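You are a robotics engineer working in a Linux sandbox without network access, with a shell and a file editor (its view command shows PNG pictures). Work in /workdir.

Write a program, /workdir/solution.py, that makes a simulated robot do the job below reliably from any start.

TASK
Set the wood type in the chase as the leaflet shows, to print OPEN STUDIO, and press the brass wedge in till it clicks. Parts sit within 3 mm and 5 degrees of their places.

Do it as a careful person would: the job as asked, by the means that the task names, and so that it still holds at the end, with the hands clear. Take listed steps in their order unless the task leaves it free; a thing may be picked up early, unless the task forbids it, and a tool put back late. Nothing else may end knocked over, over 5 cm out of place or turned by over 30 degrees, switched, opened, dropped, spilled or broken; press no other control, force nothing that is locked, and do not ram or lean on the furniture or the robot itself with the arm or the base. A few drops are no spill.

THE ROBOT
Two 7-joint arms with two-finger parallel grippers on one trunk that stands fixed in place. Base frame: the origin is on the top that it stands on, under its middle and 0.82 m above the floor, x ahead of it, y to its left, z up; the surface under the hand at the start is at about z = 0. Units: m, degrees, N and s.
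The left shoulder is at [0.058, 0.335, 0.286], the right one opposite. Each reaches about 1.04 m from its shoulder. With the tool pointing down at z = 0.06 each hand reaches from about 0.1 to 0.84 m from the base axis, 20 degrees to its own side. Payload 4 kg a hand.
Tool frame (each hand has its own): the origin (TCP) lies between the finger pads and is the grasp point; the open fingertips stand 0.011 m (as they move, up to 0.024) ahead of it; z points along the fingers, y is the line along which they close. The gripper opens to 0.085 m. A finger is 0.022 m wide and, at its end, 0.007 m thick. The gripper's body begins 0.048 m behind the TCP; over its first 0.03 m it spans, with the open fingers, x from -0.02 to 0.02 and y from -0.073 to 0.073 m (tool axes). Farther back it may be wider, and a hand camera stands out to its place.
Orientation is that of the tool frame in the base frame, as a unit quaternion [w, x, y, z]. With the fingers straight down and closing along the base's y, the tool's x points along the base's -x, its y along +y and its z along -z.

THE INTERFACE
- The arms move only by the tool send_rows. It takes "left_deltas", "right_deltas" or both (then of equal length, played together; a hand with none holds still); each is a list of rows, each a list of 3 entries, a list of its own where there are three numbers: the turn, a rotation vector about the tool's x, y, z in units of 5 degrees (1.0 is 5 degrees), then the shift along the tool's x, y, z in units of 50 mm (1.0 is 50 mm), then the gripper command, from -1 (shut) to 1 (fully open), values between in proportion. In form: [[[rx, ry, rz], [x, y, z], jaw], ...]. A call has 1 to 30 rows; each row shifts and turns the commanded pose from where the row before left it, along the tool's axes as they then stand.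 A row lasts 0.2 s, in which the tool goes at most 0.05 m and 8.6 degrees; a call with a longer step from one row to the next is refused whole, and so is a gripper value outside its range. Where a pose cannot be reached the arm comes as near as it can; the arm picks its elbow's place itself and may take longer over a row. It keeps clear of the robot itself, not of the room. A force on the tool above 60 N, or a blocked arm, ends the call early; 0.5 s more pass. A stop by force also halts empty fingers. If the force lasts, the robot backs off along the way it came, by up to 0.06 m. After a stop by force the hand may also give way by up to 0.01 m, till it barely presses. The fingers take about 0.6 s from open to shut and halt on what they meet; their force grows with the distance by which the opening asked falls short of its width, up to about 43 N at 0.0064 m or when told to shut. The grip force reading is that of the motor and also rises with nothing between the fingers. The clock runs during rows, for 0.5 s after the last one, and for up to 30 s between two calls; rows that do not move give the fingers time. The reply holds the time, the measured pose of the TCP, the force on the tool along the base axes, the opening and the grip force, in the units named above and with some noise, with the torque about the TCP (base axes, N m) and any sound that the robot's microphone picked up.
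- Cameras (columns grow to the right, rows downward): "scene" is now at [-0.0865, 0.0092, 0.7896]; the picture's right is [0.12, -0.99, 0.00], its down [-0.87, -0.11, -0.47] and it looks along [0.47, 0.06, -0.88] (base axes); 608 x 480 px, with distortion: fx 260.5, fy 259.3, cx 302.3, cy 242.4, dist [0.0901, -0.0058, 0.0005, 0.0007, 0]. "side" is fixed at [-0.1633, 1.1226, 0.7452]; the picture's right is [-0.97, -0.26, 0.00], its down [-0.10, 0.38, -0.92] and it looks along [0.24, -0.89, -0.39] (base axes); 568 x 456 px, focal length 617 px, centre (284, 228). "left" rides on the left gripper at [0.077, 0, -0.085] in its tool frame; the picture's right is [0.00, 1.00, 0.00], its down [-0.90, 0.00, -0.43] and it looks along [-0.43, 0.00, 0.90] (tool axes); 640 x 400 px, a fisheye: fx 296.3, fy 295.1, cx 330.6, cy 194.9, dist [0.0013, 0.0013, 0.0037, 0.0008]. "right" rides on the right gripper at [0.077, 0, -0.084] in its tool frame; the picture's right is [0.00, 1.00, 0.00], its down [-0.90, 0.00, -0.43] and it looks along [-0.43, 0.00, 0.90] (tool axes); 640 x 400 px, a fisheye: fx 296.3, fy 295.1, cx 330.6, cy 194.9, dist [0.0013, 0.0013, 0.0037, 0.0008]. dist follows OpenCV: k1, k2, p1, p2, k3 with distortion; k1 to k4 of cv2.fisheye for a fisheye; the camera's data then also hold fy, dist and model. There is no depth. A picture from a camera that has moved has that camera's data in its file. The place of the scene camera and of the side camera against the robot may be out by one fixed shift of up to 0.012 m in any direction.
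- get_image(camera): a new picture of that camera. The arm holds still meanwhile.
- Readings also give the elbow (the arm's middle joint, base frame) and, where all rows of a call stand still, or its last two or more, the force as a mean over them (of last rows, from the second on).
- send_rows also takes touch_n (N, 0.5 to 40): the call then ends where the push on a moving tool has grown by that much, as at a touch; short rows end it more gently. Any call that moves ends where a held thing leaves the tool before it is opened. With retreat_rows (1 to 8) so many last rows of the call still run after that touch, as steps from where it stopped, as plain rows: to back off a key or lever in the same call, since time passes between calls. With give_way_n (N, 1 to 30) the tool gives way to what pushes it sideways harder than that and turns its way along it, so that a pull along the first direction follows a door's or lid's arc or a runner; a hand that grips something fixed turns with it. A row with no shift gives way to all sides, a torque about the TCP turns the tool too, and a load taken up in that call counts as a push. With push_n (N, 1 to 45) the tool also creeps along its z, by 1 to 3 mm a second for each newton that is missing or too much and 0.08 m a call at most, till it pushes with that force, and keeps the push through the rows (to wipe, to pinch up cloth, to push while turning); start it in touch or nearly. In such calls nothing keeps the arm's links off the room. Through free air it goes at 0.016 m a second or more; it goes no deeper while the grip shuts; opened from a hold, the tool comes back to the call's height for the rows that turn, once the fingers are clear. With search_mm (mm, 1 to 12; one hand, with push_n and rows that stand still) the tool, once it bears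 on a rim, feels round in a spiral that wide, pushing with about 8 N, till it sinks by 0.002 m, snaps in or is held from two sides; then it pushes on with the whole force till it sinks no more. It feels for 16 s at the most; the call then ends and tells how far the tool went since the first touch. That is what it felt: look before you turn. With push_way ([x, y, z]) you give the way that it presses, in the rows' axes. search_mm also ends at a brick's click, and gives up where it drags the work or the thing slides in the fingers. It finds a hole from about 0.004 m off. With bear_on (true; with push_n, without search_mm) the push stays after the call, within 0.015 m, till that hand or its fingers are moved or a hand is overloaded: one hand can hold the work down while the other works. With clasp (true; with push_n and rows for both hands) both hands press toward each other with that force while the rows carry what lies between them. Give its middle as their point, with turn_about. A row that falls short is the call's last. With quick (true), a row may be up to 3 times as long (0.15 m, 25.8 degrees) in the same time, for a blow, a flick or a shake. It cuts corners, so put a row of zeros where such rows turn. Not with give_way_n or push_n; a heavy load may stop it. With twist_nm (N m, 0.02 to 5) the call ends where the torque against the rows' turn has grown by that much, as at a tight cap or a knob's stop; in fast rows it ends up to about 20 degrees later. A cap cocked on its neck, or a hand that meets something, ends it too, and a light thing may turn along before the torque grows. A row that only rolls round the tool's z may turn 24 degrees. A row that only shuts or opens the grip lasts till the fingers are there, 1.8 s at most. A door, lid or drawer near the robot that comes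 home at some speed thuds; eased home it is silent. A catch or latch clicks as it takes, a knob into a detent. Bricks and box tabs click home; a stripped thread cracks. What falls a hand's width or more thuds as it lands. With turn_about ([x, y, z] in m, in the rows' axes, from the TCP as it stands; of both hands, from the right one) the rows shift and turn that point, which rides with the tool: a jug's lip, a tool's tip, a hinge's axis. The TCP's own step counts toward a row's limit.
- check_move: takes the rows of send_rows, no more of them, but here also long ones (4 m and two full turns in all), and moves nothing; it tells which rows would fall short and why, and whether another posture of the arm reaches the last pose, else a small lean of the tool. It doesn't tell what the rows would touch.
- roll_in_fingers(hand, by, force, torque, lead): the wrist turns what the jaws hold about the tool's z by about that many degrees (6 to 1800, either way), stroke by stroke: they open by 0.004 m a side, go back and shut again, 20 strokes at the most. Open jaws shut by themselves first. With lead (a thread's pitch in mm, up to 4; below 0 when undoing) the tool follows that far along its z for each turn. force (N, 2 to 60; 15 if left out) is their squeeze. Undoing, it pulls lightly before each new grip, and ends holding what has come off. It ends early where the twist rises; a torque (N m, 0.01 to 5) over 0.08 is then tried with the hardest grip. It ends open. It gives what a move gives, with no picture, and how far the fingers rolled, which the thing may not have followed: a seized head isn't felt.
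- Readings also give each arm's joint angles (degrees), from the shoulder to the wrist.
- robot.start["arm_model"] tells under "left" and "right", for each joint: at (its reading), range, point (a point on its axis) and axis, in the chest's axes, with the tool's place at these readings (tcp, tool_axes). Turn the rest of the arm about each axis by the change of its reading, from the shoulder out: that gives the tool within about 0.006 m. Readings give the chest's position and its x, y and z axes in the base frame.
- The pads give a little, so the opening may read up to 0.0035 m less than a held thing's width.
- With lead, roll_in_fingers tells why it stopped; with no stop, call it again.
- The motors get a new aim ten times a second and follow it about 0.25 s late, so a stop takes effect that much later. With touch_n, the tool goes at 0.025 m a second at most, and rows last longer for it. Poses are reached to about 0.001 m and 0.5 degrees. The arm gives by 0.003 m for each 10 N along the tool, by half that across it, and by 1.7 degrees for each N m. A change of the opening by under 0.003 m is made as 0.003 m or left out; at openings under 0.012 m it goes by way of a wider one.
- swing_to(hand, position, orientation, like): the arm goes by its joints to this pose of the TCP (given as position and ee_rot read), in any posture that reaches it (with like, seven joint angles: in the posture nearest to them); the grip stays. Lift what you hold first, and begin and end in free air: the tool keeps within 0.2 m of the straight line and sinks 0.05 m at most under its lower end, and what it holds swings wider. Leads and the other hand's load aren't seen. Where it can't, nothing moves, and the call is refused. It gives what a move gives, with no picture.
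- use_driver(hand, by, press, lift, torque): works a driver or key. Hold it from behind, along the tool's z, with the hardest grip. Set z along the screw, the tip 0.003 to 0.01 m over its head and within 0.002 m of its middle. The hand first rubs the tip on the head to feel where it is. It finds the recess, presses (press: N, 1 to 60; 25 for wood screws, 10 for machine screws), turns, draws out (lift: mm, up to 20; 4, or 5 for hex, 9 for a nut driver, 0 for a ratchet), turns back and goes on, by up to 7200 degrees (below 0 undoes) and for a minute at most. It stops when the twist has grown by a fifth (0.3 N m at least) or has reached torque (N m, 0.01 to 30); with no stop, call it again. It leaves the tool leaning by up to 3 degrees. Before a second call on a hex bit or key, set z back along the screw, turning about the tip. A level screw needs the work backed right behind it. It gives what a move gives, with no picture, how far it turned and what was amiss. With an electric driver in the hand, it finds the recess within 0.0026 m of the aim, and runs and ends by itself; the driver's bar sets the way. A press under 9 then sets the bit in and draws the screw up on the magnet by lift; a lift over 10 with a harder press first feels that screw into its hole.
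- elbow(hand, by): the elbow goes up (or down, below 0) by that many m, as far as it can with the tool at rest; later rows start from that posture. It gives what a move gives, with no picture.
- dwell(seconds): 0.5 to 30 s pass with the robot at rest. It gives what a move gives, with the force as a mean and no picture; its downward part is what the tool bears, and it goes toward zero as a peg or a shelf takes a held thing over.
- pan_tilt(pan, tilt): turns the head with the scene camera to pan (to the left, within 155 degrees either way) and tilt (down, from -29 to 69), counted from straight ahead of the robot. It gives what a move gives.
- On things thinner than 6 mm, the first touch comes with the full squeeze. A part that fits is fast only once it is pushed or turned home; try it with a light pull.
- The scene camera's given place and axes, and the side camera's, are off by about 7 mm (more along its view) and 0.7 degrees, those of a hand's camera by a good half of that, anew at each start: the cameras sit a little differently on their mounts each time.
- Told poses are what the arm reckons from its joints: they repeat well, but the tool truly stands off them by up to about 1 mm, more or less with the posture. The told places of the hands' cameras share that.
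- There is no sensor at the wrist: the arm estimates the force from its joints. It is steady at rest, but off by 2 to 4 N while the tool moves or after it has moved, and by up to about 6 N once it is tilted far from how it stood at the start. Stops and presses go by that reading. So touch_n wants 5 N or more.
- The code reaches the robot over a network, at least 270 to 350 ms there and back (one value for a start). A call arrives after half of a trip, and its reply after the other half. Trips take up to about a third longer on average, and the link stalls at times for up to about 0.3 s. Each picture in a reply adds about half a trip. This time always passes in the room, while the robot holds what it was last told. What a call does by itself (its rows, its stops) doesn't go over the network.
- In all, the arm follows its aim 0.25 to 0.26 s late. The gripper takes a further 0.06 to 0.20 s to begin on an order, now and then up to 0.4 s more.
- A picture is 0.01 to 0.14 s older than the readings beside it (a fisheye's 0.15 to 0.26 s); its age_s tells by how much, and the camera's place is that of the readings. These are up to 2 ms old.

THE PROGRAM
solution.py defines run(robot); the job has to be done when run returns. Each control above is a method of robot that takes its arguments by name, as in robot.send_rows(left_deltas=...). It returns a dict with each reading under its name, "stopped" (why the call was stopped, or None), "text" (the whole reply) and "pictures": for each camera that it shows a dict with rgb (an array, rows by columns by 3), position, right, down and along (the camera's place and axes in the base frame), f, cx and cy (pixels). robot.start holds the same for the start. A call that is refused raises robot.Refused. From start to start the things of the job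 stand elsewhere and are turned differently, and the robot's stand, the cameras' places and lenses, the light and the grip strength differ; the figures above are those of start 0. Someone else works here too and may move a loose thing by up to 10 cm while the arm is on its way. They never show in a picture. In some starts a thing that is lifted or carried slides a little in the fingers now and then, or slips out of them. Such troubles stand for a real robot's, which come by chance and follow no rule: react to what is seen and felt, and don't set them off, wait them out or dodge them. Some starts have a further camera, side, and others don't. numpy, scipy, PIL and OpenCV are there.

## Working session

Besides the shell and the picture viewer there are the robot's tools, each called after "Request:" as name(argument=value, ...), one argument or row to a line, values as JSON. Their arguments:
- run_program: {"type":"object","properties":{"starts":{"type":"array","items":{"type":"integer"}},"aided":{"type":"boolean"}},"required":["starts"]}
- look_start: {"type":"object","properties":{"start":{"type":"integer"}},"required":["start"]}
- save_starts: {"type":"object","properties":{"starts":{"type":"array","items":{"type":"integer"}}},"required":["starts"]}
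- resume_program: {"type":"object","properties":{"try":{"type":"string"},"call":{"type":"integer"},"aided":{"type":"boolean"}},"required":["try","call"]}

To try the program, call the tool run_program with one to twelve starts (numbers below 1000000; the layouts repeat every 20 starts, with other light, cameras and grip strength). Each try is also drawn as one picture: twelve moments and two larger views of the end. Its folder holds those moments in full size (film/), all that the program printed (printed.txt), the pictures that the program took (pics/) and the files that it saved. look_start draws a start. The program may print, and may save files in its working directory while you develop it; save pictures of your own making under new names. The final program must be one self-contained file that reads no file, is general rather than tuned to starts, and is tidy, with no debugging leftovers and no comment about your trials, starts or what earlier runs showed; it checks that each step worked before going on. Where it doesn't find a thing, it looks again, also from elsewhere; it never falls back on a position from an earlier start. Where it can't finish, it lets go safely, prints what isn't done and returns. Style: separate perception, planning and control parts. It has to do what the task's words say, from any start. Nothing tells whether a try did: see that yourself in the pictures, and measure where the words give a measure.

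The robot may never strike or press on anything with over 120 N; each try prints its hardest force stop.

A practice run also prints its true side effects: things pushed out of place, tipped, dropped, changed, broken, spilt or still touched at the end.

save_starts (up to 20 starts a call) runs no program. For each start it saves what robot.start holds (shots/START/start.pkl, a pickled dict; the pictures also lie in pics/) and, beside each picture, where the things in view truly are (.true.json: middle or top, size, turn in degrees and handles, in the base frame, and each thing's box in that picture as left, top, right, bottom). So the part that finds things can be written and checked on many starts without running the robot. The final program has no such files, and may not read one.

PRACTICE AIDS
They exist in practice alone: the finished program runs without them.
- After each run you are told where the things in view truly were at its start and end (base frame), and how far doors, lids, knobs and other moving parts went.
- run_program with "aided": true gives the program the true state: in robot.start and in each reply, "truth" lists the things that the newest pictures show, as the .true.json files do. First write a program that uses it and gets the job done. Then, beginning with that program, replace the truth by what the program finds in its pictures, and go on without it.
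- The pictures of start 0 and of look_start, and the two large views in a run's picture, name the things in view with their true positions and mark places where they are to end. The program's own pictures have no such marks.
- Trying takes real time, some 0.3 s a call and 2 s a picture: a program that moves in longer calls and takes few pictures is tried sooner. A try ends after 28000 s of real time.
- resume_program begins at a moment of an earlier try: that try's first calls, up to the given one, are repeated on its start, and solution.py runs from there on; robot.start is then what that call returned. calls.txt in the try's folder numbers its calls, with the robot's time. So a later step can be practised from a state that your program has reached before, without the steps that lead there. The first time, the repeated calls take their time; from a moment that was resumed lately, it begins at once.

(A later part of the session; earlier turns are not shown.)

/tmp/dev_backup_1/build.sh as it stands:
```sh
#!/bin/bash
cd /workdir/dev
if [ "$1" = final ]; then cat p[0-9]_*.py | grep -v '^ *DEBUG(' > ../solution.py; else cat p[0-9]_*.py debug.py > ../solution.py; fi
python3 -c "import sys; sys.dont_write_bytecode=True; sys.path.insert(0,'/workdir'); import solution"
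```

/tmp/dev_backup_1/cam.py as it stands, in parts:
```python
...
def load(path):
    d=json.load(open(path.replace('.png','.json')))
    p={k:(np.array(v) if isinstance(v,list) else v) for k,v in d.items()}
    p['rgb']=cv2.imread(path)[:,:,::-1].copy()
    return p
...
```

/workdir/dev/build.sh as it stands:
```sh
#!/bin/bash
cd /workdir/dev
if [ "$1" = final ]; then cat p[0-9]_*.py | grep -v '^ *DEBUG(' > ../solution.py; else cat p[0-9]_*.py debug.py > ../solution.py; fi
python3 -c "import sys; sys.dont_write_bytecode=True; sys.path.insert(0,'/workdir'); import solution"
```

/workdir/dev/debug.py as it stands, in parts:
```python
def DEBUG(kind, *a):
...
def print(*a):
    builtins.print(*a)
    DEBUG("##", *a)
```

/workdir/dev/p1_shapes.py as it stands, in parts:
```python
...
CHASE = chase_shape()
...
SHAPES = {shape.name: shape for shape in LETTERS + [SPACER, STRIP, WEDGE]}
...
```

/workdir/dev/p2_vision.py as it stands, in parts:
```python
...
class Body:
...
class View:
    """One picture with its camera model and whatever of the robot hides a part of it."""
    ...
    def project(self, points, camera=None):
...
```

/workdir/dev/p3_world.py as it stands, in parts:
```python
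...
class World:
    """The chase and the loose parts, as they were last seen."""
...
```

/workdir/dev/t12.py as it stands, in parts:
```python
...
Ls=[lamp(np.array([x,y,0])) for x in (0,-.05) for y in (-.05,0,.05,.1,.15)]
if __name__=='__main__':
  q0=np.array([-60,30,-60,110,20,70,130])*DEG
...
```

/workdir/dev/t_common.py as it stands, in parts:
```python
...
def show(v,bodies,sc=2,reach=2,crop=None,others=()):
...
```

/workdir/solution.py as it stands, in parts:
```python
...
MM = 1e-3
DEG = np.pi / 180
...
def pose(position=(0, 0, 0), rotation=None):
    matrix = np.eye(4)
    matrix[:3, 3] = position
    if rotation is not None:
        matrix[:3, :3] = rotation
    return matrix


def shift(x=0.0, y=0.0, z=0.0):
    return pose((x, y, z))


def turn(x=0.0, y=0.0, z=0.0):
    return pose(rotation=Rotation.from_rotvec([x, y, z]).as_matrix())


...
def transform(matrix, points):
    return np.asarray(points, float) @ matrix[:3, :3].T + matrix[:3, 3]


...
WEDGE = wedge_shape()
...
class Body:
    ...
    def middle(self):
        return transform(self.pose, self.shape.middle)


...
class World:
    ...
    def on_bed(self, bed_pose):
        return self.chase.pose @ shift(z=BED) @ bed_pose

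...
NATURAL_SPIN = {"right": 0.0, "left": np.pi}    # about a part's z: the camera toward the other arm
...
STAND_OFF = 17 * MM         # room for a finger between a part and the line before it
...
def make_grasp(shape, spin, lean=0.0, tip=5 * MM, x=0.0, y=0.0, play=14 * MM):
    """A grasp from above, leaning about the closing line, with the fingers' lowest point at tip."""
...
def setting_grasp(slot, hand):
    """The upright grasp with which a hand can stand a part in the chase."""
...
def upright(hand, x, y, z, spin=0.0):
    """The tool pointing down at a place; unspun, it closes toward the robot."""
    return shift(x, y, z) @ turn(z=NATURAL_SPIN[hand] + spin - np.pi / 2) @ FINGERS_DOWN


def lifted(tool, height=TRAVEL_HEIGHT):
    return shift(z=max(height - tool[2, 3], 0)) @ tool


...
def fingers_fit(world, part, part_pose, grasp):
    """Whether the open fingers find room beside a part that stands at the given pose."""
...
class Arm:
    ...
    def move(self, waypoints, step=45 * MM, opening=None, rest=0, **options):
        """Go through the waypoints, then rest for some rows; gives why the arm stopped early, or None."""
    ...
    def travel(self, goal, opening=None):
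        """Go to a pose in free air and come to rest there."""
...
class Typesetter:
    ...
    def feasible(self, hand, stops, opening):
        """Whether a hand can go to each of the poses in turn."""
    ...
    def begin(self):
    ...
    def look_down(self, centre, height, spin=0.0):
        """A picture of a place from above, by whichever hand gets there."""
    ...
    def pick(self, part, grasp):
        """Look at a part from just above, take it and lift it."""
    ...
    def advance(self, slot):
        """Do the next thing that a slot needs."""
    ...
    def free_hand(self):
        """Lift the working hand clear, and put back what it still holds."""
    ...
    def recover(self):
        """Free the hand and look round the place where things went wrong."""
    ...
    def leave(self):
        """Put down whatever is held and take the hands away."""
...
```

```bash
cd /workdir/dev; cat mont.py; cat brief.sh; grep -v '^check' ../runs/015_start29/debug.txt | cut -c1-210 | sed -n '/^mount right/,$p' | grep -v '^held.*#[1-9]' | head -120
```

```text
from t_common import *
# mont.py cols scale crop(l,t,r,b) run:time...
cols=int(sys.argv[1]); sc=float(sys.argv[2]); l,t,r,b=map(int,sys.argv[3].split(',')); ims=[]
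for a in sys.argv[4:]:
    run,tt=a.split(':'); f=pic_at(run,float(tt))
    im=cv2.imread(f)[t:b,l:r]; im=cv2.resize((255*(im/255)**.75).astype('uint8'),None,fx=sc,fy=sc,interpolation=cv2.INTER_CUBIC)
    cv2.putText(im,a+' '+f.split('/')[-1][:5],(4,16),0,.5,(255,255,255),1); ims.append(im)
while len(ims)%cols: ims.append(ims[0]*0)
cv2.imwrite('/workdir/pics/v.png',np.vstack([np.hstack(ims[i:i+cols]) for i in range(0,len(ims),cols)]))
#!/bin/bash
# only the unusual lines of a run
for d in "$@"; do echo "=== $d leant:$(grep -c leant $d/debug.txt) $(grep -o "heard': '[a-z ]*" $d/debug.txt | cut -c10- | tr '\n' ' ')"; grep '^##\|^held.* #[1-9]' $d/debug.txt | grep -v ' is set$' | cut -c1-170 | sed 's/ to a place within better reach//' | tr '\n' '|'; echo; done
mount right [3.3, -0.6, 2.5, -0.3, 0.2, 0.0] [251.4 96.2 26.0] yaw -92.33 tilt 0.0 s0.92
move 119.9 r [241.5, -118.5, 219.9] e[-0.5, 0.1, -0.1] F[-1.4, -0.2, 0.7] w85.3    J[-4, 7, -58, 120, 8, 56, 32] E[0.11, -0.34, 0.7]
hit spacer [315.0 -81.8 25.8] yaw 87.92 tilt 0.0 s0.98 ncc0.93 r0.98
hit spacer [317.0 -83.8 26.0] yaw -2.00 tilt 0.0 s0.69 ncc0.89 r0.69
hit spacer [316.8 -83.8 26.0] yaw 175.59 tilt 0.0 s0.64 ncc0.88 r0.64
hit strip [236.6 -163.6 25.8] yaw 87.63 tilt 0.0 s0.97 ncc0.96 r0.97
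hit strip [251.5 -26.0 26.0] yaw 177.59 tilt 0.0 s0.85 ncc0.50 r0.00
hit wedge [172.1 -160.0 26.0] yaw 87.60 tilt 0.0 s0.59 ncc0.90 r0.59
move 124.9 r [258.1, 315.3, 104.5] e[-1.7, -0.7, -0.5] F[-2.1, 0.7, 0.9] w63.9    J[63, 66, -36, 41, 33, 80, 4] E[0.24, 0.01, 0.46]
hit O [258.3 315.9 26.1] yaw -91.84 tilt 0.0 s0.93 ncc0.00 r1.48
hit O [258.2 315.9 26.2] yaw 88.33 tilt 0.0 s0.93 ncc0.77 r1.40
hit D [258.2 315.9 26.2] yaw -91.54 tilt 0.0 s0.85 ncc0.74 r1.26
hit D [258.2 315.8 26.1] yaw 88.44 tilt 0.0 s0.75 ncc0.73 r1.24
move 127.0 r [258.7, 315.3, 79.4] e[0.4, -0.6, -0.4] F[-1.9, 0.7, 1.8] w53.9    J[62, 67, -35, 43, 33, 77, 2] E[0.24, 0.01, 0.46]
move 129.3 r [258.4, 315.0, 53.5] e[0.1, -0.9, -0.3] F[-0.4, 0.1, 1.0] w53.9 {'touch_n': 7}   J[62, 68, -34, 44, 33, 74, 2] E[0.25, 0.01, 0.45]
move 131.2 r [258.4, 315.2, 53.8] e[0.1, -0.7, -0.0] F[-0.6, -0.1, 1.3] w40.0    J[62, 68, -34, 44, 33, 74, 1] E[0.25, 0.01, 0.45]
move 132.9 r [258.1, 315.7, 105.6] e[-0.2, -0.2, 0.6] F[1.0, 1.7, -0.9] w40.0    J[63, 65, -35, 41, 32, 80, 3] E[0.24, 0.01, 0.47]
move 135.7 r [271.1, 31.6, 104.9] e[0.3, -0.8, -0.1] F[0.1, -0.2, -0.4] w15.5  stopped in row 9 (right hand): the held thing left the tool; the commanded pose is now the measured one  J[32, 37, -40, 108, 32, 47
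## another try: the right arm stopped on its way: stopped in row 9 (right hand): the held thing left the tool; the commanded pose is now the measured one
move 136.8 r [271.1, 31.7, 104.9] e[0.0, 0.1, -0.1] F[0.2, -0.2, -0.3] w0.0    J[32, 37, -40, 108, 32, 47, -2] E[0.27, -0.2, 0.62]
move 139.0 r [270.5, 46.8, 220.5] e[-0.6, 0.2, 0.5] F[0.8, -0.8, 0.9] w85.3    J[29, 29, -47, 95, 23, 66, 8] E[0.24, -0.24, 0.66]
chase [251.4 96.5 25.8] yaw -92.39 tilt 0.0 s0.84
hit L [207.7 30.6 29.9] yaw -91.72 tilt 0.0 s0.33 ncc0.69 r0.00
hit L [302.0 -67.7 26.1] yaw 178.82 tilt 0.0 s0.63 ncc0.69 r0.00
hit L [321.6 -63.3 26.1] yaw 88.94 tilt 0.0 s0.46 ncc0.63 r0.00
hit I [310.2 99.1 29.8] yaw -1.01 tilt 0.0 s0.34 ncc0.58 r0.00
hit U [239.1 -88.8 26.0] yaw 179.20 tilt 0.0 s0.47 ncc0.56 r0.00
hit I [322.0 99.0 26.0] yaw -1.68 tilt 0.0 s0.34 ncc0.55 r0.00
hit spacer [313.9 -81.4 25.7] yaw -92.28 tilt 0.0 s1.00 ncc0.00 r1.08
hit spacer [313.7 -80.7 26.4] yaw 88.02 tilt 0.0 s0.99 ncc0.83 r0.99
hit spacer [312.0 -78.7 26.2] yaw -1.95 tilt 0.0 s0.67 ncc0.80 r0.67
## moving O to a place within better reach
move 152.1 r [187.5, 317.2, 104.6] e[-0.2, -0.6, -0.4] F[-1.2, -0.6, -0.1] w63.9    J[73, 60, -16, 48, 14, 74, -86] E[0.17, 0.01, 0.5]
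hit O [186.4 319.0 26.3] yaw -91.68 tilt 0.0 s0.88 ncc0.00 r1.31
hit O [186.4 319.0 26.4] yaw 88.46 tilt 0.0 s0.89 ncc0.55 r1.23
hit D [186.3 319.1 26.3] yaw -91.68 tilt 0.0 s0.74 ncc0.53 r1.10
move 154.2 r [186.0, 318.9, 80.4] e[-0.4, -0.1, 0.4] F[-1.6, -1.3, 0.6] w44.0    J[73, 61, -16, 49, 14, 72, -87] E[0.17, 0.02, 0.49]
move 156.3 r [187.1, 318.9, 53.6] e[0.7, -0.1, -0.4] F[-0.5, -2.3, 1.2] w44.0 {'touch_n': 7}   J[73, 63, -15, 50, 14, 69, -88] E[0.17, 0.03, 0.48]
move 157.8 r [186.9, 319.1, 54.1] e[0.5, 0.1, 0.1] F[-0.5, -2.2, 1.3] w30.1    J[73, 63, -15, 50, 14, 69, -88] E[0.17, 0.03, 0.48]
move 159.4 r [185.9, 318.4, 105.0] e[-0.5, -0.6, -0.0] F[-0.2, -1.1, 1.4] w30.1    J[74, 60, -15, 48, 14, 74, -87] E[0.17, 0.02, 0.5]
move 161.1 r [258.3, 298.3, 104.4] e[0.1, -0.5, -0.6] F[-0.7, -1.2, -0.8] w30.1    J[66, 60, -17, 48, 15, 74, -81] E[0.21, -0.0, 0.5]
held O [-0.2, 0.3, -0.0, 0.0, -0.1, -0.0] s0.41 #0
move 163.8 r [258.4, 298.8, 79.5] e[0.2, -0.0, -0.2] F[0.9, -0.2, 1.6] w30.1    J[66, 61, -17, 50, 15, 71, -81] E[0.21, 0.0, 0.49]
move 165.9 r [258.4, 299.0, 54.0] e[0.2, 0.2, 0.8] F[-0.2, 0.2, 4.5] w30.1 {'touch_n': 7}   J[66, 63, -16, 51, 16, 68, -81] E[0.21, 0.01, 0.48]
move 167.2 r [258.4, 298.8, 53.0] e[0.2, -0.0, -0.2] F[0.0, 0.9, 2.6] w44.0    J[66, 63, -16, 51, 16, 68, -81] E[0.21, 0.01, 0.48]
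move 168.7 r [257.8, 299.5, 75.7] e[-0.4, 0.7, 0.5] F[0.0, -0.4, 0.5] w44.0    J[67, 61, -16, 50, 15, 70, -81] E[0.21, 0.01, 0.49]
move 172.8 r [258.3, 298.8, 105.5] e[-0.1, -0.2, 0.5] F[-1.2, -1.0, -0.2] w63.9    J[61, 62, -33, 48, 30, 76, 3] E[0.24, -0.01, 0.49]
hit O [257.9 298.7 26.4] yaw -91.92 tilt 0.0 s0.80 ncc0.00 r1.41
hit O [257.9 298.5 26.1] yaw 88.53 tilt 0.0 s0.80 ncc0.71 r1.33
hit D [257.9 298.6 26.2] yaw -91.46 tilt 0.0 s0.72 ncc0.70 r1.18
hit D [257.9 298.5 26.1] yaw 88.57 tilt 0.0 s0.64 ncc0.66 r1.17
hit U [258.0 298.5 26.0] yaw 88.41 tilt 0.0 s0.55 ncc0.58 r1.03
move 175.0 r [257.7, 298.6, 79.6] e[-0.2, -0.1, -0.5] F[-0.2, 0.1, 0.3] w53.9    J[61, 64, -33, 50, 30, 73, 2] E[0.25, -0.0, 0.48]
move 177.1 r [258.3, 298.2, 54.1] e[0.4, -0.5, 0.0] F[-2.5, 0.4, 1.8] w53.9 {'touch_n': 7}   J[61, 65, -32, 51, 31, 70, 1] E[0.25, 0.0, 0.47]
move 179.0 r [257.9, 298.2, 54.4] e[-0.0, -0.5, 0.3] F[-2.4, 0.0, 1.1] w40.0    J[61, 65, -32, 51, 31, 70, 1] E[0.25, 0.0, 0.47]
move 180.8 r [257.1, 298.2, 105.1] e[-0.8, -0.5, 0.1] F[0.8, 0.7, -0.3] w40.0    J[62, 62, -32, 48, 29, 76, 2] E[0.24, -0.01, 0.49]
move 183.7 r [270.6, 32.7, 105.0] e[-0.1, 0.1, 0.0] F[0.3, 0.8, 0.1] w40.0    J[34, 36, -38, 107, 30, 47, 0] E[0.27, -0.2, 0.63]
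held O [-0.9, -0.5, -0.0, 0.2, -0.2, -0.0] s0.96 #0
chase [251.7 96.5 25.9] yaw -92.37 tilt 0.0 s0.74
move 185.8 r [272.0, 31.6, 90.0] e[0.7, -0.5, 0.4] F[-1.3, 0.6, 1.0] w40.0    J[34, 38, -37, 109, 31, 44, -1] E[0.27, -0.19, 0.62]
move 187.1 r [272.2, 31.7, 88.2] e[0.9, -0.4, 29.1] F[-0.9, 0.6, 2.7] w40.0 {'touch_n': 7} stopped in row 2 (right hand): the force on the tool changed by as much as was asked; the commanded pose now l  J[34, 3
move 188.2 r [271.1, 31.4, 89.5] e[-0.6, -0.4, -0.3] F[-1.1, 1.2, 1.0] w40.0    J[34, 38, -37, 109, 31, 44, -1] E[0.27, -0.19, 0.62]
## another try: O met something on its way into the chase
move 189.6 r [270.9, 32.0, 105.4] e[-0.8, 0.2, 0.4] F[0.2, 0.8, 0.9] w40.0    J[34, 36, -38, 107, 30, 47, 0] E[0.27, -0.2, 0.63]
move 192.2 r [257.1, 297.9, 104.2] e[-1.1, -0.3, -0.8] F[-0.3, -0.5, -0.3] w40.0    J[62, 62, -32, 48, 29, 76, 2] E[0.24, -0.01, 0.49]
move 193.7 r [258.9, 298.4, 80.1] e[0.7, 0.2, 0.0] F[-0.7, 0.2, -0.2] w40.0    J[62, 64, -32, 49, 29, 73, 2] E[0.24, -0.0, 0.48]
move 196.1 r [258.7, 298.4, 54.7] e[0.5, 0.2, 1.1] F[0.1, 0.2, 1.9] w40.0 {'touch_n': 7} stopped in row 6 (right hand): the force on the tool changed by as much as was asked; the commanded pose now l  J[61, 66,
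move 197.3 r [258.7, 298.4, 54.6] e[0.0, 0.0, -0.1] F[-0.1, 0.6, 1.4] w53.9    J[61, 66, -33, 50, 31, 71, 1] E[0.25, 0.0, 0.46]
move 198.7 r [258.1, 299.1, 76.7] e[-0.6, 0.7, 0.0] F[0.9, -1.3, 1.7] w53.9    J[61, 64, -33, 49, 31, 73, 1] E[0.25, -0.0, 0.47]
move 202.2 r [271.1, 45.9, 219.0] e[0.0, -0.5, -1.0] F[0.4, 0.4, -1.2] w84.9    J[31, 28, -44, 96, 21, 65, 10] E[0.23, -0.24, 0.66]
chase [251.2 96.7 25.9] yaw -92.38 tilt 0.0 s0.82
hit L [207.8 30.5 29.9] yaw -91.26 tilt 0.0 s0.34 ncc0.69 r0.00
hit L [301.7 -67.5 26.0] yaw 179.16 tilt 0.0 s0.63 ncc0.68 r0.00
hit L [321.5 -63.5 26.1] yaw 89.17 tilt 0.0 s0.50 ncc0.63 r0.00
hit I [310.1 99.4 29.8] yaw -0.80 tilt 0.0 s0.33 ncc0.58 r0.00
hit I [321.8 98.8 26.0] yaw -1.74 tilt 0.0 s0.32 ncc0.55 r0.00
hit spacer [313.8 -81.3 25.7] yaw -92.75 tilt 0.0 s1.00 ncc0.00 r1.08
hit spacer [313.7 -80.7 26.4] yaw 87.52 tilt 0.0 s1.00 ncc0.82 r1.00
hit spacer [311.9 -78.6 26.2] yaw -2.25 tilt 0.0 s0.66 ncc0.79 r0.66
hit spacer [311.6 -91.1 25.9] yaw -1.22 tilt 0.0 s0.31 ncc0.72 r0.00
move 207.1 r [257.8, 299.3, 104.8] e[-0.6, 0.4, -0.2] F[-0.3, -0.6, 1.2] w63.9    J[62, 62, -34, 47, 30, 77, 2] E[0.24, -0.01, 0.48]
hit O [258.0 298.8 27.1] yaw -92.24 tilt 0.0 s0.80 ncc0.00 r1.39
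hit O [258.0 298.3 26.3] yaw 88.56 tilt 0.0 s0.79 ncc0.71 r1.30
hit D [258.0 298.4 26.3] yaw -91.46 tilt 0.0 s0.71 ncc0.71 r1.15
hit D [258.1 298.3 26.2] yaw 88.70 tilt 0.0 s0.61 ncc0.66 r1.14
hit U [258.2 298.2 26.0] yaw 88.65 tilt 0.0 s0.57 ncc0.58 r1.02
move 209.4 r [257.9, 298.9, 80.1] e[-0.1, 0.1, -0.7] F[-0.8, 0.1, 0.7] w53.9    J[61, 64, -33, 49, 31, 74, 1] E[0.25, -0.0, 0.47]
move 211.5 r [258.2, 299.0, 55.1] e[0.2, 0.2, 0.3] F[0.0, -0.6, 1.1] w53.9 {'touch_n': 7}   J[61, 65, -32, 51, 31, 71, 1] E[0.25, 0.0, 0.47]
move 212.9 r [257.7, 298.8, 54.6] e[-0.3, -0.0, -0.2] F[-0.1, -0.8, 1.0] w40.0    J[61, 65, -32, 51, 31, 71, 1] E[0.25, 0.0, 0.47]
move 214.7 r [258.0, 298.7, 105.4] e[-0.0, -0.1, 0.4] F[0.3, -0.5, 0.1] w40.0    J[62, 62, -33, 48, 29, 76, 2] E[0.24, -0.01, 0.49]
move 217.5 r [270.1, 32.7, 105.1] e[-0.5, -0.1, 0.1] F[0.2, 0.4, 0.2] w40.0    J[34, 36, -38, 108, 30, 47, 0] E[0.27, -0.2, 0.63]
held O [-0.5, -0.5, -0.2, 0.2, -0.0, -0.0] s0.91 #0
chase [251.2 96.4 26.1] yaw -92.37 tilt 0.0 s0.73
move 219.6 r [270.7, 32.3, 89.4] e[-0.2, 0.0, -0.5] F[0.6, 0.4, 1.2] w40.0    J[35, 38, -37, 108, 32, 44, -1] E[0.27, -0.19, 0.62]
move 220.9 r [271.1, 32.4, 88.7] e[0.2, 0.1, 29.3] F[-0.2, 0.3, 1.3] w40.0 {'touch_n': 7} stopped in row 2 (right hand): the force on the tool changed by as much as was asked; the commanded pose now l  J[35, 38
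move 222.0 r [270.0, 32.2, 89.6] e[-0.8, -0.1, -0.0] F[-0.1, 0.1, -0.2] w40.0    J[35, 38, -37, 108, 32, 44, -1] E[0.27, -0.19, 0.62]
## another try: O met something on its way into the chase
move 223.3 r [270.5, 31.6, 104.4] e[-0.3, -0.7, -0.6] F[-1.2, 0.6, 0.7] w40.0    J[33, 36, -38, 108, 30, 47, 0] E[0.27, -0.2, 0.63]
move 225.9 r [258.9, 298.2, 104.5] e[0.6, -0.4, -0.5] F[-0.8, -1.0, 0.1] w40.0    J[61, 62, -32, 48, 29, 76, 2] E[0.24, -0.01, 0.49]
move 227.3 r [258.4, 298.7, 80.7] e[0.1, 0.1, -0.2] F[-0.3, 0.7, 1.1] w40.0    J[61, 64, -33, 49, 30, 74, 1] E[0.25, -0.0, 0.47]
move 230.1 r [258.8, 299.2, 54.8] e[0.5, 0.6, 0.4] F[0.0, 0.2, 2.8] w40.0 {'touch_n': 7}   J[61, 66, -33, 50, 31, 71, 1] E[0.25, 0.0, 0.46]
move 231.6 r [258.0, 298.8, 53.4] e[-0.3, 0.2, -1.0] F[0.3, 1.9, 0.5] w53.9    J[61, 66, -32, 50, 31, 71, 1] E[0.25, 0.0, 0.46]
move 233.0 r [258.1, 298.9, 75.6] e[-0.2, 0.3, -0.8] F[-0.5, 1.7, 1.5] w53.9    J[61, 64, -33, 49, 30, 73, 1] E[0.25, -0.0, 0.47]
move 236.2 r [270.9, 47.6, 219.9] e[0.9, 0.4, -0.1] F[0.3, 1.6, 2.1] w84.9    J[31, 28, -43, 95, 21, 65, 10] E[0.23, -0.24, 0.66]
chase [251.4 96.7 26.0] yaw -92.35 tilt 0.0 s0.84
hit L [207.7 30.9 30.0] yaw -91.71 tilt 0.0 s0.32 ncc0.68 r0.00
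hit L [301.9 -68.0 26.0] yaw 179.02 tilt 0.0 s0.63 ncc0.68 r0.00
hit L [269.8 54.9 30.0] yaw 89.99 tilt 0.0 s0.33 ncc0.64 r0.00
hit L [322.0 -63.9 26.0] yaw 89.32 tilt 0.0 s0.56 ncc0.63 r0.00
hit I [310.3 99.7 29.9] yaw -0.76 tilt 0.0 s0.39 ncc0.58 r0.00
hit I [322.0 99.2 26.0] yaw -1.81 tilt 0.0 s0.34 ncc0.56 r0.00
hit I [309.7 90.8 30.0] yaw -0.78 tilt 0.0 s0.44 ncc0.54 r0.00
hit U [239.2 -88.8 26.1] yaw 178.83 tilt 0.0 s0.53 ncc0.54 r0.00
hit L [239.1 -97.3 26.1] yaw -1.04 tilt 0.0 s0.42 ncc0.52 r0.00
hit spacer [314.2 -81.3 25.8] yaw -92.79 tilt 0.0 s1.00 ncc0.00 r1.08
hit spacer [314.1 -80.6 26.4] yaw 87.63 tilt 0.0 s1.00 ncc0.83 r1.00
hit spacer [312.2 -78.6 26.3] yaw -2.25 tilt 0.0 s0.68 ncc0.80 r0.68
hit spacer [311.9 -91.3 25.9] yaw -1.80 tilt 0.0 s0.34 ncc0.73 r0.00
move 242.0 r [257.7, 299.6, 104.8] e[-0.8, 0.1, -0.2] F[0.6, -0.5, 1.9] w63.9    J[62, 63, -34, 47, 30, 77, 2] E[0.24, -0.01, 0.48]
hit O [256.9 299.1 27.0] yaw -92.63 tilt 0.0 s0.93 ncc0.00 r1.48
```

View /workdir/runs/015_start29/film.png

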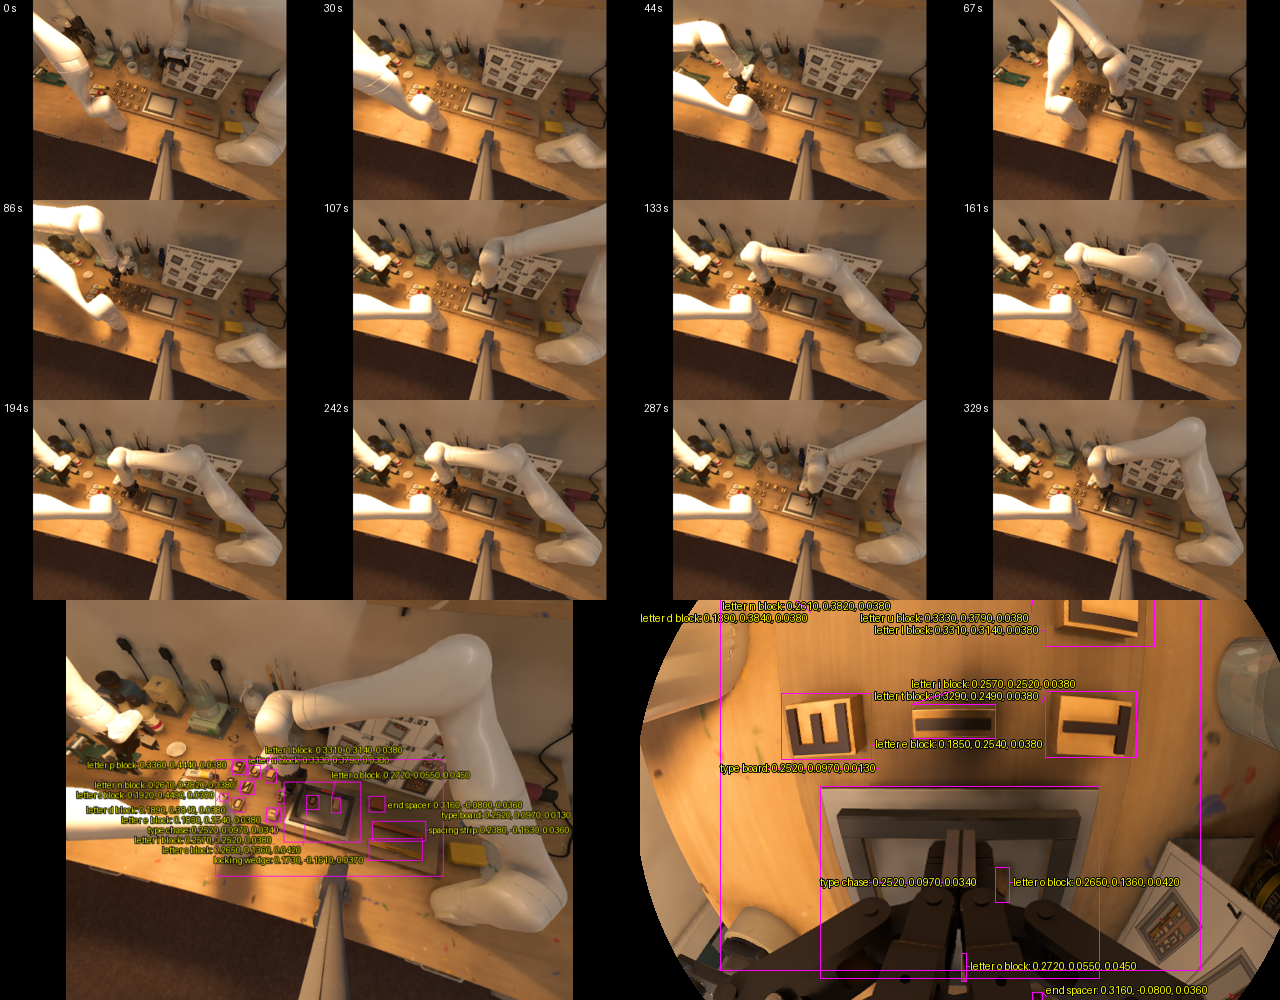

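```bash
cd /workdir/dev; cat t_common.py; python3 mont.py 2 1.5 100,0,560,400 015_start29:139 015_start29:183.7; for r in 22 25 26 28 30; do ./brief.sh ../runs/015_start$r; done; grep -h 'left the tool' ../runs/*/debug.txt | grep '^move' | cut -c1-110
```

```text
import sys,glob,pickle,time,json,os
sys.path.insert(0,'/workdir/dev')
for f in sorted(glob.glob('/workdir/dev/p[0-9]_*.py')): exec(compile(open(f).read(),f,'exec'))
from cam import load
np.set_printoptions(precision=2,suppress=True,linewidth=170)
CAMT=pose((0.077,0,-0.0845),np.array([[0,-0.9026,-0.4305],[1,0,0],[0,-0.4305,0.9026]]))
def hview(path,mount=None,opening=0.0853):
    p=load(path); v=View(p); return View(p,mount,v.told@inverse(CAMT),opening)
def show(v,bodies,sc=2,reach=2,crop=None,others=()):
    im=cv2.resize((255*(v.rgb/255)**0.75).astype('uint8'),None,fx=sc,fy=sc,interpolation=cv2.INTER_CUBIC)
    for b in bodies:
        e=match_edges(v,b,[o for o in list(bodies)+list(others) if o is not b],reach)
        if not len(e.points): continue
        r=e.misfit(b.pose)
        for q,k in zip((v.project(transform(b.pose,e.points))+.5)*sc-.5,r):
            cv2.circle(im,tuple(np.round(q*16).astype(int)),12,(0,255,0) if abs(k)<.8 else (0,80,255),-1,shift=4)
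    if crop is not None: im=im[crop[1]*sc:crop[3]*sc,crop[0]*sc:crop[2]*sc]
    return im[:,:,::-1]
def wire(v,b,im,sc):
    im=np.ascontiguousarray(im)
    for q in (v.project(transform(b.pose,b.shape.points))+.5)*sc-.5: cv2.circle(im,tuple(np.round(q*16).astype(int)),8,(255,255,0),-1,shift=4)
    return im
def txt(T): return f"{T[:3,3]*1e3} yaw {heading(T)/DEG:.2f} tilt {tilt(T)/DEG:.1f}"
DEBUG=lambda *a:None
def pic_at(run,t):
    d=glob.glob(f'/workdir/runs/{run}*')[0]
    times=[float(l.split()[1]) for l in open(d+'/calls.txt') if 'get_image' in l]
    pics=[p for p in sorted(glob.glob(d+'/pics/*.png')) if not os.path.basename(p).startswith('000')]
    return pics[next((i for i,x in enumerate(times) if x>=t),-1)]
def run_mount(run,hand):
    import re
    d=glob.glob(f'/workdir/runs/{run}*')[0]
    m=[l for l in open(d+'/debug.txt') if l.startswith('mount '+hand)][-1]
    return nudge(np.array(json.loads(re.search(r'\[.*?\]',m).group(0)))/[1e3,1e3,1e3,57.3,57.3,57.3])
def rview(run,t,opening=0.085):
    p=pic_at(run,t); return hview(p,run_mount(run,'left' if 'left' in p else 'right'),opening)
=== ../runs/015_start22 leant:0 snap 
## moving N|## moving S|## another try: U met something on its way into the chase|## moving D|## OPEN STUDIO is set and the wedge has clicked home|
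=== ../runs/015_start25 leant:0 snap 
## moving N|## another try: spacer is not where it was|## another try: the right arm stopped on its way: stopped in row 4 (right hand): the held thing left the tool; the commanded pose is now the measured one|## moving S|## moving D|## OPEN STUDIO is set and the wedge has clicked home|
=== ../runs/015_start26 leant:0 snap 
## OPEN STUDIO is set and the wedge has clicked home|
=== ../runs/015_start28 leant:0 snap 
## moving O|## moving N|## moving S|## moving D|## OPEN STUDIO is set and the wedge has clicked home|
=== ../runs/015_start30 leant:0 snap 
## moving N|## moving S|## OPEN STUDIO is set and the wedge has clicked home|
move 387.1 r [243.4, 25.5, 104.6] e[-0.4, -0.7, -0.4] F[-1.2, 0.3, 0.8] w0.0  stopped in row 4 (right hand): t
move 375.1 r [268.7, -49.8, 104.7] e[-5.0, -138.1, -0.3] F[-1.7, -0.3, 0.1] w0.0  stopped in row 4 (right hand
move 135.7 r [271.1, 31.6, 104.9] e[0.3, -0.8, -0.1] F[0.1, -0.2, -0.4] w15.5  stopped in row 9 (right hand): 
move 328.6 r [260.0, 204.7, 105.0] e[4.9, -92.1, 0.0] F[1.2, -0.7, 2.6] w0.0  stopped in row 6 (right hand): t
```

View /workdir/pics/v.png

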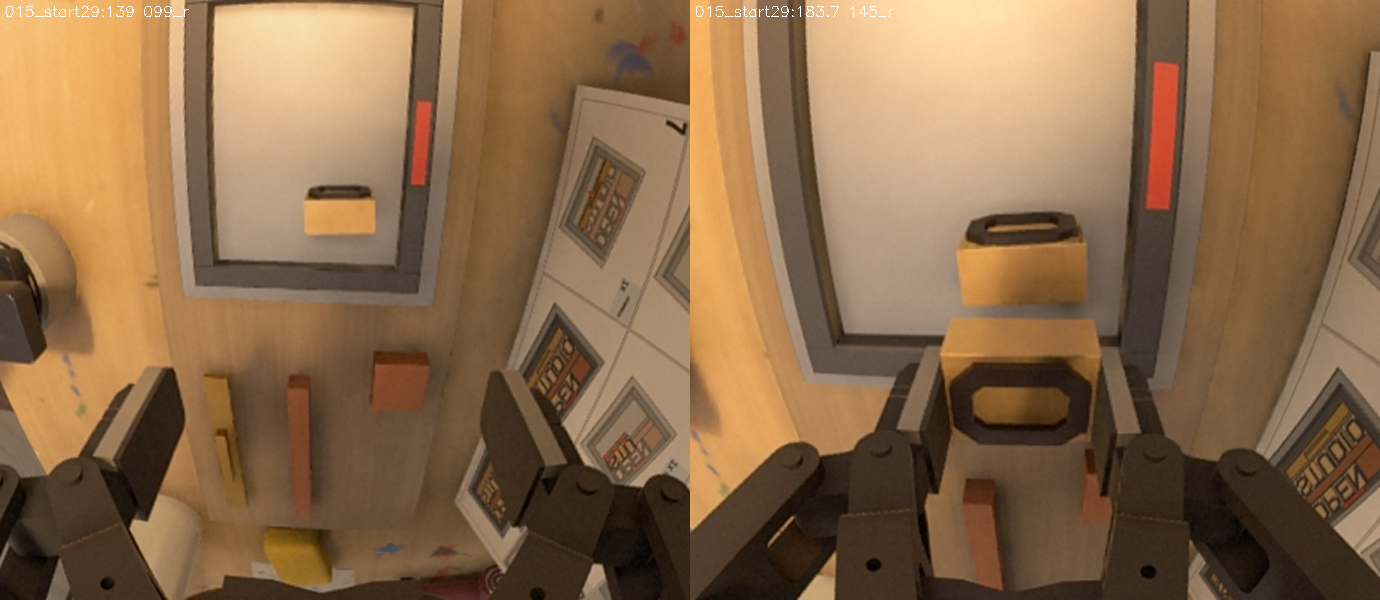

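```bash
cd /workdir/dev; cp -r /workdir/dev /tmp/dev_backup_2; cat > e7.py <<'EOF'


import pickle
def run(robot):
    job = Typesetter(robot)
    job.begin()
    rng = np.random.default_rng(int(abs(robot.start["right_position"][0]) * 1e4 + abs(job.world.chase.pose[0, 3]) * 1e6))
    for slot in job.slots[:int(rng.choice([0, 2, 3, 6]))]:
        for _ in range(6):
            if slot.done: break
            try: job.advance(slot)
            except Setback as s:
                print(s); job.recover()
    dropped = []
    todo = [s for s in job.slots if not s.done]
    rng.shuffle(todo)
    n = 0
    for slot in todo:
        if n >= 7: break
        used = [s.part for s in job.slots if s.done]
        parts = [p for p in job.world.parts if p.shape is slot.shape and p not in used and all(np.linalg.norm(p.middle[:2] - d[:2]) > 0.05 for d in dropped)]
        if not parts: continue
        part = parts[0]
        try:
            for hand in ("right", "left"):
                grasp = setting_grasp(slot, hand) if slot.shape is not WEDGE else make_grasp(WEDGE, NATURAL_SPIN[hand], tip=2.5 * MM)
                share = rng.uniform(0.1, 1.0)
                end = job.world.on_bed(shift(slot.x, slot.y - STAND_OFF))
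                at = part.pose.copy(); at[:2, 3] += share * (end[:2, 3] - at[:2, 3])
                lean = rng.choice([0, 0, 25, 40, 50]) * DEG if slot.shape.size[0] < 0.06 else 0
                tool = lifted(at @ grasp.tool) @ turn(y=lean)
                if fingers_fit(job.world, part, part.pose, grasp) and job.feasible(hand, [part.pose @ grasp.tool, tool], grasp.clear_opening):
                    break
            else:
                continue
            job.pick(part, grasp)
            arm = job.active
            arm.travel(tool)
            arm.move([], opening=grasp.width + 0.008, rest=3)
            job.load = None
            centre = tool[:3, 3] + np.r_[rng.normal(0, 0.015, 2), 0]
            views = [job.look_down(centre, h, s * DEG) for h, s in ((0.22, 0), (0.16, 65), (0.16, -65), (0.16, 0))]
            views = [v for v in views if v]
            truth = robot.get_image(camera=arm.hand).get("truth")
            for v in views: v.rgb = v.rgb.astype(np.uint8)
            pickle.dump(dict(name=part.shape.name, centre=centre, lean=lean, truth=truth, board=job.world.board,
                             bodies=[(b.shape.name, b.pose) for b in job.world.bodies()],
                             views=[(v.lens, v.pose, v.tool) for v in views]), open(f"drop{n}.pkl", "wb"))
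            dropped.append(centre); n += 1
            DEBUG("drop", part.shape.name, round(lean / DEG), len(views))
        except Setback as s:
            DEBUG("setback", s); job.free_hand()
    job.leave()
EOF
cat p[0-9]_*.py debug.py e7.py > ../solution.py; python3 - <<'EOF'
import sys; sys.path.insert(0,'/workdir/dev')
from t_common import *
t=upright('right',0,0,0.1)@turn(y=0.5); print(t, transform(t,[0.077,0,-0.085]))
EOF
```

```text
[[-0.    1.   -0.    0.  ]
 [ 0.88  0.    0.48  0.  ]
 [ 0.48  0.   -0.88  0.1 ]
 [ 0.    0.    0.    1.  ]] [-0.    0.03  0.21]
```

Request:
run_program(
  starts=[101,106,110,117],
  aided=true,
)

```text
start 101: the program ran to its end; ended at 572 s after 357 calls; force stops 0; side effects: none; picture: runs/016_start101/film.png
truly, at the start (base frame, m): type chase middle [0.292, 0.147, 0.034], turned -89.0 degrees; letter o block middle [0.288, 0.367, 0.038], turned -89.0 degrees; letter p block middle [0.358, 0.498, 0.038], turned -89.0 degrees; letter e block middle [0.217, 0.301, 0.038], turned -89.0 degrees; letter n block middle [0.287, 0.432, 0.038], turned -89.0 degrees; letter s block middle [0.214, 0.496, 0.038], turned -89.0 degrees; letter t block middle [0.361, 0.303, 0.038], turned -89.0 degrees; letter u block middle [0.359, 0.433, 0.038], turned -89.0 degrees; letter d block middle [0.215, 0.431, 0.038], turned -89.0 degrees; letter i block middle [0.289, 0.302, 0.038], turned -89.0 degrees; letter o block middle [0.216, 0.366, 0.038], turned -89.0 degrees; end spacer middle [0.365, -0.027, 0.036], turned -89.0 degrees; spacing strip middle [0.291, -0.113, 0.036], turned -89.0 degrees; locking wedge middle [0.226, -0.114, 0.037], turned -89.0 degrees; type setting leaflet middle [0.518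, 0.001, 0.143], turned -84.0 degrees; filbert brush middle [0.648, 0.403, 0.144], turned 126.0 degrees
truly, at the end (base frame, m): type chase middle [0.292, 0.147, 0.034], turned -89.0 degrees; letter o block middle [0.332, 0.08, 0.042], turned -89.0 degrees; letter p block middle [0.331, 0.11, 0.042], turned -89.0 degrees; letter e block middle [0.331, 0.14, 0.042], turned -89.0 degrees; letter n block middle [0.33, 0.17, 0.042], turned -89.0 degrees; letter s block middle [0.214, 0.496, 0.038], turned -89.0 degrees; letter t block middle [0.274, 0.16, 0.042], turned -90.0 degrees; letter u block middle [0.27, 0.216, 0.046], turned 89.0 degrees; letter d block middle [0.215, 0.431, 0.038], turned -89.0 degrees; letter i block middle [0.288, 0.291, 0.033], turned 28.0 degrees; letter o block middle [0.216, 0.366, 0.038], turned -89.0 degrees; end spacer middle [0.33, 0.207, 0.04], turned -89.0 degrees; spacing strip middle [0.303, 0.147, 0.04], turned -89.0 degrees; locking wedge middle [0.208, -0.088, 0.036], turned -89.0 degrees; tube cap middle [0.238, 0.571, 0.021], turned 91.0 degrees; paint tube middle [0.238, 0.642, 0.011], turned 91.0 degrees
moving O to a place within better reach
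O is set
P is set
E is set
N is set
spacer is set
strip is set

start 106: the program ran to its end; ended at 483 s after 316 calls; force stops 0; side effects: none; picture: runs/016_start106/film.png
truly, at the start (base frame, m): type chase middle [0.292, -0.002, 0.034], turned -88.0 degrees; letter o block middle [0.285, 0.218, 0.038], turned -88.0 degrees; letter p block middle [0.352, 0.35, 0.038], turned -88.0 degrees; letter e block middle [0.215, 0.15, 0.038], turned -88.0 degrees; letter n block middle [0.282, 0.283, 0.038], turned -88.0 degrees; letter s block middle [0.208, 0.345, 0.038], turned -88.0 degrees; letter t block middle [0.359, 0.155, 0.038], turned -88.0 degrees; letter u block middle [0.354, 0.285, 0.038], turned -88.0 degrees; letter d block middle [0.21, 0.28, 0.038], turned -88.0 degrees; letter i block middle [0.287, 0.153, 0.038], turned -88.0 degrees; letter o block middle [0.213, 0.215, 0.038], turned -88.0 degrees; end spacer middle [0.368, -0.174, 0.036], turned -88.0 degrees; spacing strip middle [0.296, -0.262, 0.036], turned -88.0 degrees; locking wedge middle [0.231, -0.264, 0.037], turned -88.0 degrees; type setting leaflet middle [0.533, -0.106, 0.143], turned -90.0 degrees; filbert brush middle [0.648, 0.253, 0.144], turned 126.0 degrees
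truly, at the end (base frame, m): type chase middle [0.292, -0.002, 0.034], turned -88.0 degrees; letter o block middle [0.333, -0.068, 0.042], turned -88.0 degrees; letter p block middle [0.333, -0.038, 0.042], turned -88.0 degrees; letter e block middle [0.27, 0.063, 0.042], turned -87.0 degrees; letter n block middle [0.282, 0.283, 0.038], turned -88.0 degrees; letter s block middle [0.248, 0.241, 0.047], turned -91.0 degrees; letter t block middle [0.348, 0.161, 0.038], turned -85.0 degrees; letter u block middle [0.354, 0.285, 0.038], turned -88.0 degrees; letter d block middle [0.21, 0.28, 0.038], turned -88.0 degrees; letter i block middle [0.272, 0.115, 0.036], turned 92.0 degrees; letter o block middle [0.212, 0.216, 0.038], turned -88.0 degrees; end spacer middle [0.353, -0.126, 0.043], turned -121.0 degrees; spacing strip middle [0.295, -0.231, 0.036], turned -88.0 degrees; locking wedge middle [0.23, -0.131, 0.048], turned -88.0 degrees; paint tube middle [0.238, 0.492, 0.011], turned 91.0 degrees; paint tube middle [0.286, 0.492, 0.011], turned 91.0 degrees
the right arm stopped on its way: stopped in row 9 (right hand): the held thing left the tool; the commanded pose is now the measured one
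O is set
P is set

start 110: the program ran to its end; ended at 409 s after 265 calls; force stops 0; side effects: none; picture: runs/016_start110/film.png
truly, at the start (base frame, m): type chase middle [0.297, 0.056, 0.034], turned -90.0 degrees; letter o block middle [0.296, 0.276, 0.038], turned -90.0 degrees; letter p block middle [0.367, 0.407, 0.038], turned -90.0 degrees; letter e block middle [0.224, 0.211, 0.038], turned -90.0 degrees; letter n block middle [0.296, 0.341, 0.038], turned -90.0 degrees; letter s block middle [0.223, 0.406, 0.038], turned -90.0 degrees; letter t block middle [0.368, 0.212, 0.038], turned -90.0 degrees; letter u block middle [0.368, 0.342, 0.038], turned -90.0 degrees; letter d block middle [0.224, 0.341, 0.038], turned -90.0 degrees; letter i block middle [0.296, 0.211, 0.038], turned -90.0 degrees; letter o block middle [0.224, 0.276, 0.038], turned -90.0 degrees; end spacer middle [0.368, -0.118, 0.036], turned -90.0 degrees; spacing strip middle [0.293, -0.204, 0.036], turned -90.0 degrees; locking wedge middle [0.228, -0.204, 0.037], turned -90.0 degrees; filbert brush middle [0.648, 0.303, 0.144], turned 126.0 degrees; letter l block middle [0.368, 0.277, 0.038], turned -90.0 degrees
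truly, at the end (base frame, m): type chase middle [0.297, 0.056, 0.034], turned -90.0 degrees; letter o block middle [0.266, 0.24, 0.038], turned 88.0 degrees; letter p block middle [0.33, 0.133, 0.054], turned -90.0 degrees; letter e block middle [0.252, 0.111, 0.048], turned -99.0 degrees; letter n block middle [0.296, 0.341, 0.038], turned -90.0 degrees; letter s block middle [0.223, 0.406, 0.038], turned -90.0 degrees; letter t block middle [0.336, 0.203, 0.041], turned -65.0 degrees; letter u block middle [0.384, 0.186, 0.038], turned -86.0 degrees; letter d block middle [0.224, 0.341, 0.038], turned -90.0 degrees; letter i block middle [0.284, 0.181, 0.033], turned 30.0 degrees; letter o block middle [0.224, 0.276, 0.038], turned -90.0 degrees; end spacer middle [0.332, 0.1, 0.04], turned -93.0 degrees; spacing strip middle [0.293, -0.204, 0.036], turned -90.0 degrees; locking wedge middle [0.228, -0.204, 0.037], turned -90.0 degrees; paint tube middle [0.238, 0.542, 0.011], turned 91.0 degrees; paint tube middle [0.286, 0.542, 0.011], turned 91.0 degrees

start 117: the program ran to its end; ended at 559 s after 359 calls; force stops 0; side effects: none; picture: runs/016_start117/film.png
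truly, at the start (base frame, m): type chase middle [0.31, -0.013, 0.034], turned -91.0 degrees; letter o block middle [0.313, 0.207, 0.038], turned -91.0 degrees; letter p block middle [0.387, 0.337, 0.038], turned -91.0 degrees; letter e block middle [0.24, 0.143, 0.038], turned -91.0 degrees; letter n block middle [0.314, 0.272, 0.038], turned -91.0 degrees; letter s block middle [0.243, 0.338, 0.038], turned -91.0 degrees; letter t block middle [0.384, 0.142, 0.038], turned -91.0 degrees; letter u block middle [0.386, 0.272, 0.038], turned -91.0 degrees; letter d block middle [0.242, 0.273, 0.038], turned -91.0 degrees; letter i block middle [0.312, 0.142, 0.038], turned -91.0 degrees; letter o block middle [0.241, 0.208, 0.038], turned -91.0 degrees; end spacer middle [0.378, -0.188, 0.036], turned -91.0 degrees; spacing strip middle [0.302, -0.272, 0.036], turned -91.0 degrees; locking wedge middle [0.237, -0.272, 0.037], turned -91.0 degrees; type setting leaflet middle [0.526, -0.149, 0.143], turned -90.0 degrees; filbert brush middle [0.648, 0.253, 0.144], turned 126.0 degrees
truly, at the end (base frame, m): type chase middle [0.31, -0.013, 0.034], turned -91.0 degrees; letter o block middle [0.348, -0.081, 0.042], turned -91.0 degrees; letter p block middle [0.349, -0.05, 0.042], turned -91.0 degrees; letter e block middle [0.348, 0.002, 0.042], turned -168.0 degrees; letter n block middle [0.314, 0.272, 0.038], turned -91.0 degrees; letter s block middle [0.248, 0.26, 0.038], turned -91.0 degrees; letter t block middle [0.278, -0.01, 0.042], turned -93.0 degrees; letter u block middle [0.273, 0.025, 0.048], turned -91.0 degrees; letter d block middle [0.277, 0.056, 0.042], turned -91.0 degrees; letter i block middle [0.312, 0.142, 0.038], turned -91.0 degrees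; letter o block middle [0.246, 0.227, 0.041], turned 89.0 degrees; end spacer middle [0.378, -0.188, 0.036], turned -91.0 degrees; spacing strip middle [0.304, -0.046, 0.046], turned -93.0 degrees; locking wedge middle [0.238, -0.273, 0.037], turned -89.0 degrees; paint tube middle [0.238, 0.492, 0.011], turned 91.0 degrees; paint tube middle [0.286, 0.492, 0.011], turned 91.0 degrees
O is set
P is set
```

```bash
cd /workdir/dev; ./build.sh; cat > t_drop.py <<'EOF'
from t_common import *
def load_drop(f):
    d=pickle.load(open(f,'rb'))
    views=[]
    for lens,p,tool in d['views']:
        v=View(lens,None,tool,0.085); v.pose=p; views.append(v)
    w=World(); w.board=d['board']
    for n,p in d['bodies']:
        if n=='chase': w.chase=Body(CHASE,p)
        else: w.parts.append(Body(SHAPES[n],p))
    return d,views,w
DROPS=sorted(glob.glob('/workdir/runs/016_*/drop*.pkl'))
def crop(v,c,im,sc,half=70):
    x,y=(v.project(np.array([c[0],c[1],0.04]))*sc).astype(int); h=int(half*sc)
    im=cv2.copyMakeBorder(im,h,h,h,h,0); return im[y:y+2*h,x:x+2*h]
if __name__=='__main__':
    ims=[]
    for f in DROPS:
        d,views,w=load_drop(f)
        v=views[-1]; im=crop(v,d['centre'],show(v,[],1),1,95).copy()
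        cv2.putText(im,f"{f.split('start')[1][:3]}/{f[-5]} {d['name']} {d['lean']/DEG:.0f} {len(views)}",(2,12),0,.45,(255,255,255),1); ims.append(im)
    while len(ims)%7: ims.append(ims[0]*0)
    cv2.imwrite('/workdir/pics/v.png',np.vstack([np.hstack(ims[i:i+7]) for i in range(0,len(ims),7)]))
    print(d['truth'][:2])
EOF
python3 t_drop.py
```

```text
[{'name': 'type chase', 'centre': [0.31, -0.013, 0.034], 'size': [0.226, 0.178, 0.015], 'yaw': -91.0, 'tilt': 0, 'foot_top_z': [0.026, 0.041]}, {'name': 'letter o block', 'centre': [0.348, -0.081, 0.042], 'size': [0.03, 0.04, 0.023], 'yaw': -91.0, 'tilt': 0, 'foot_top_z': [0.03, 0.053]}]
```

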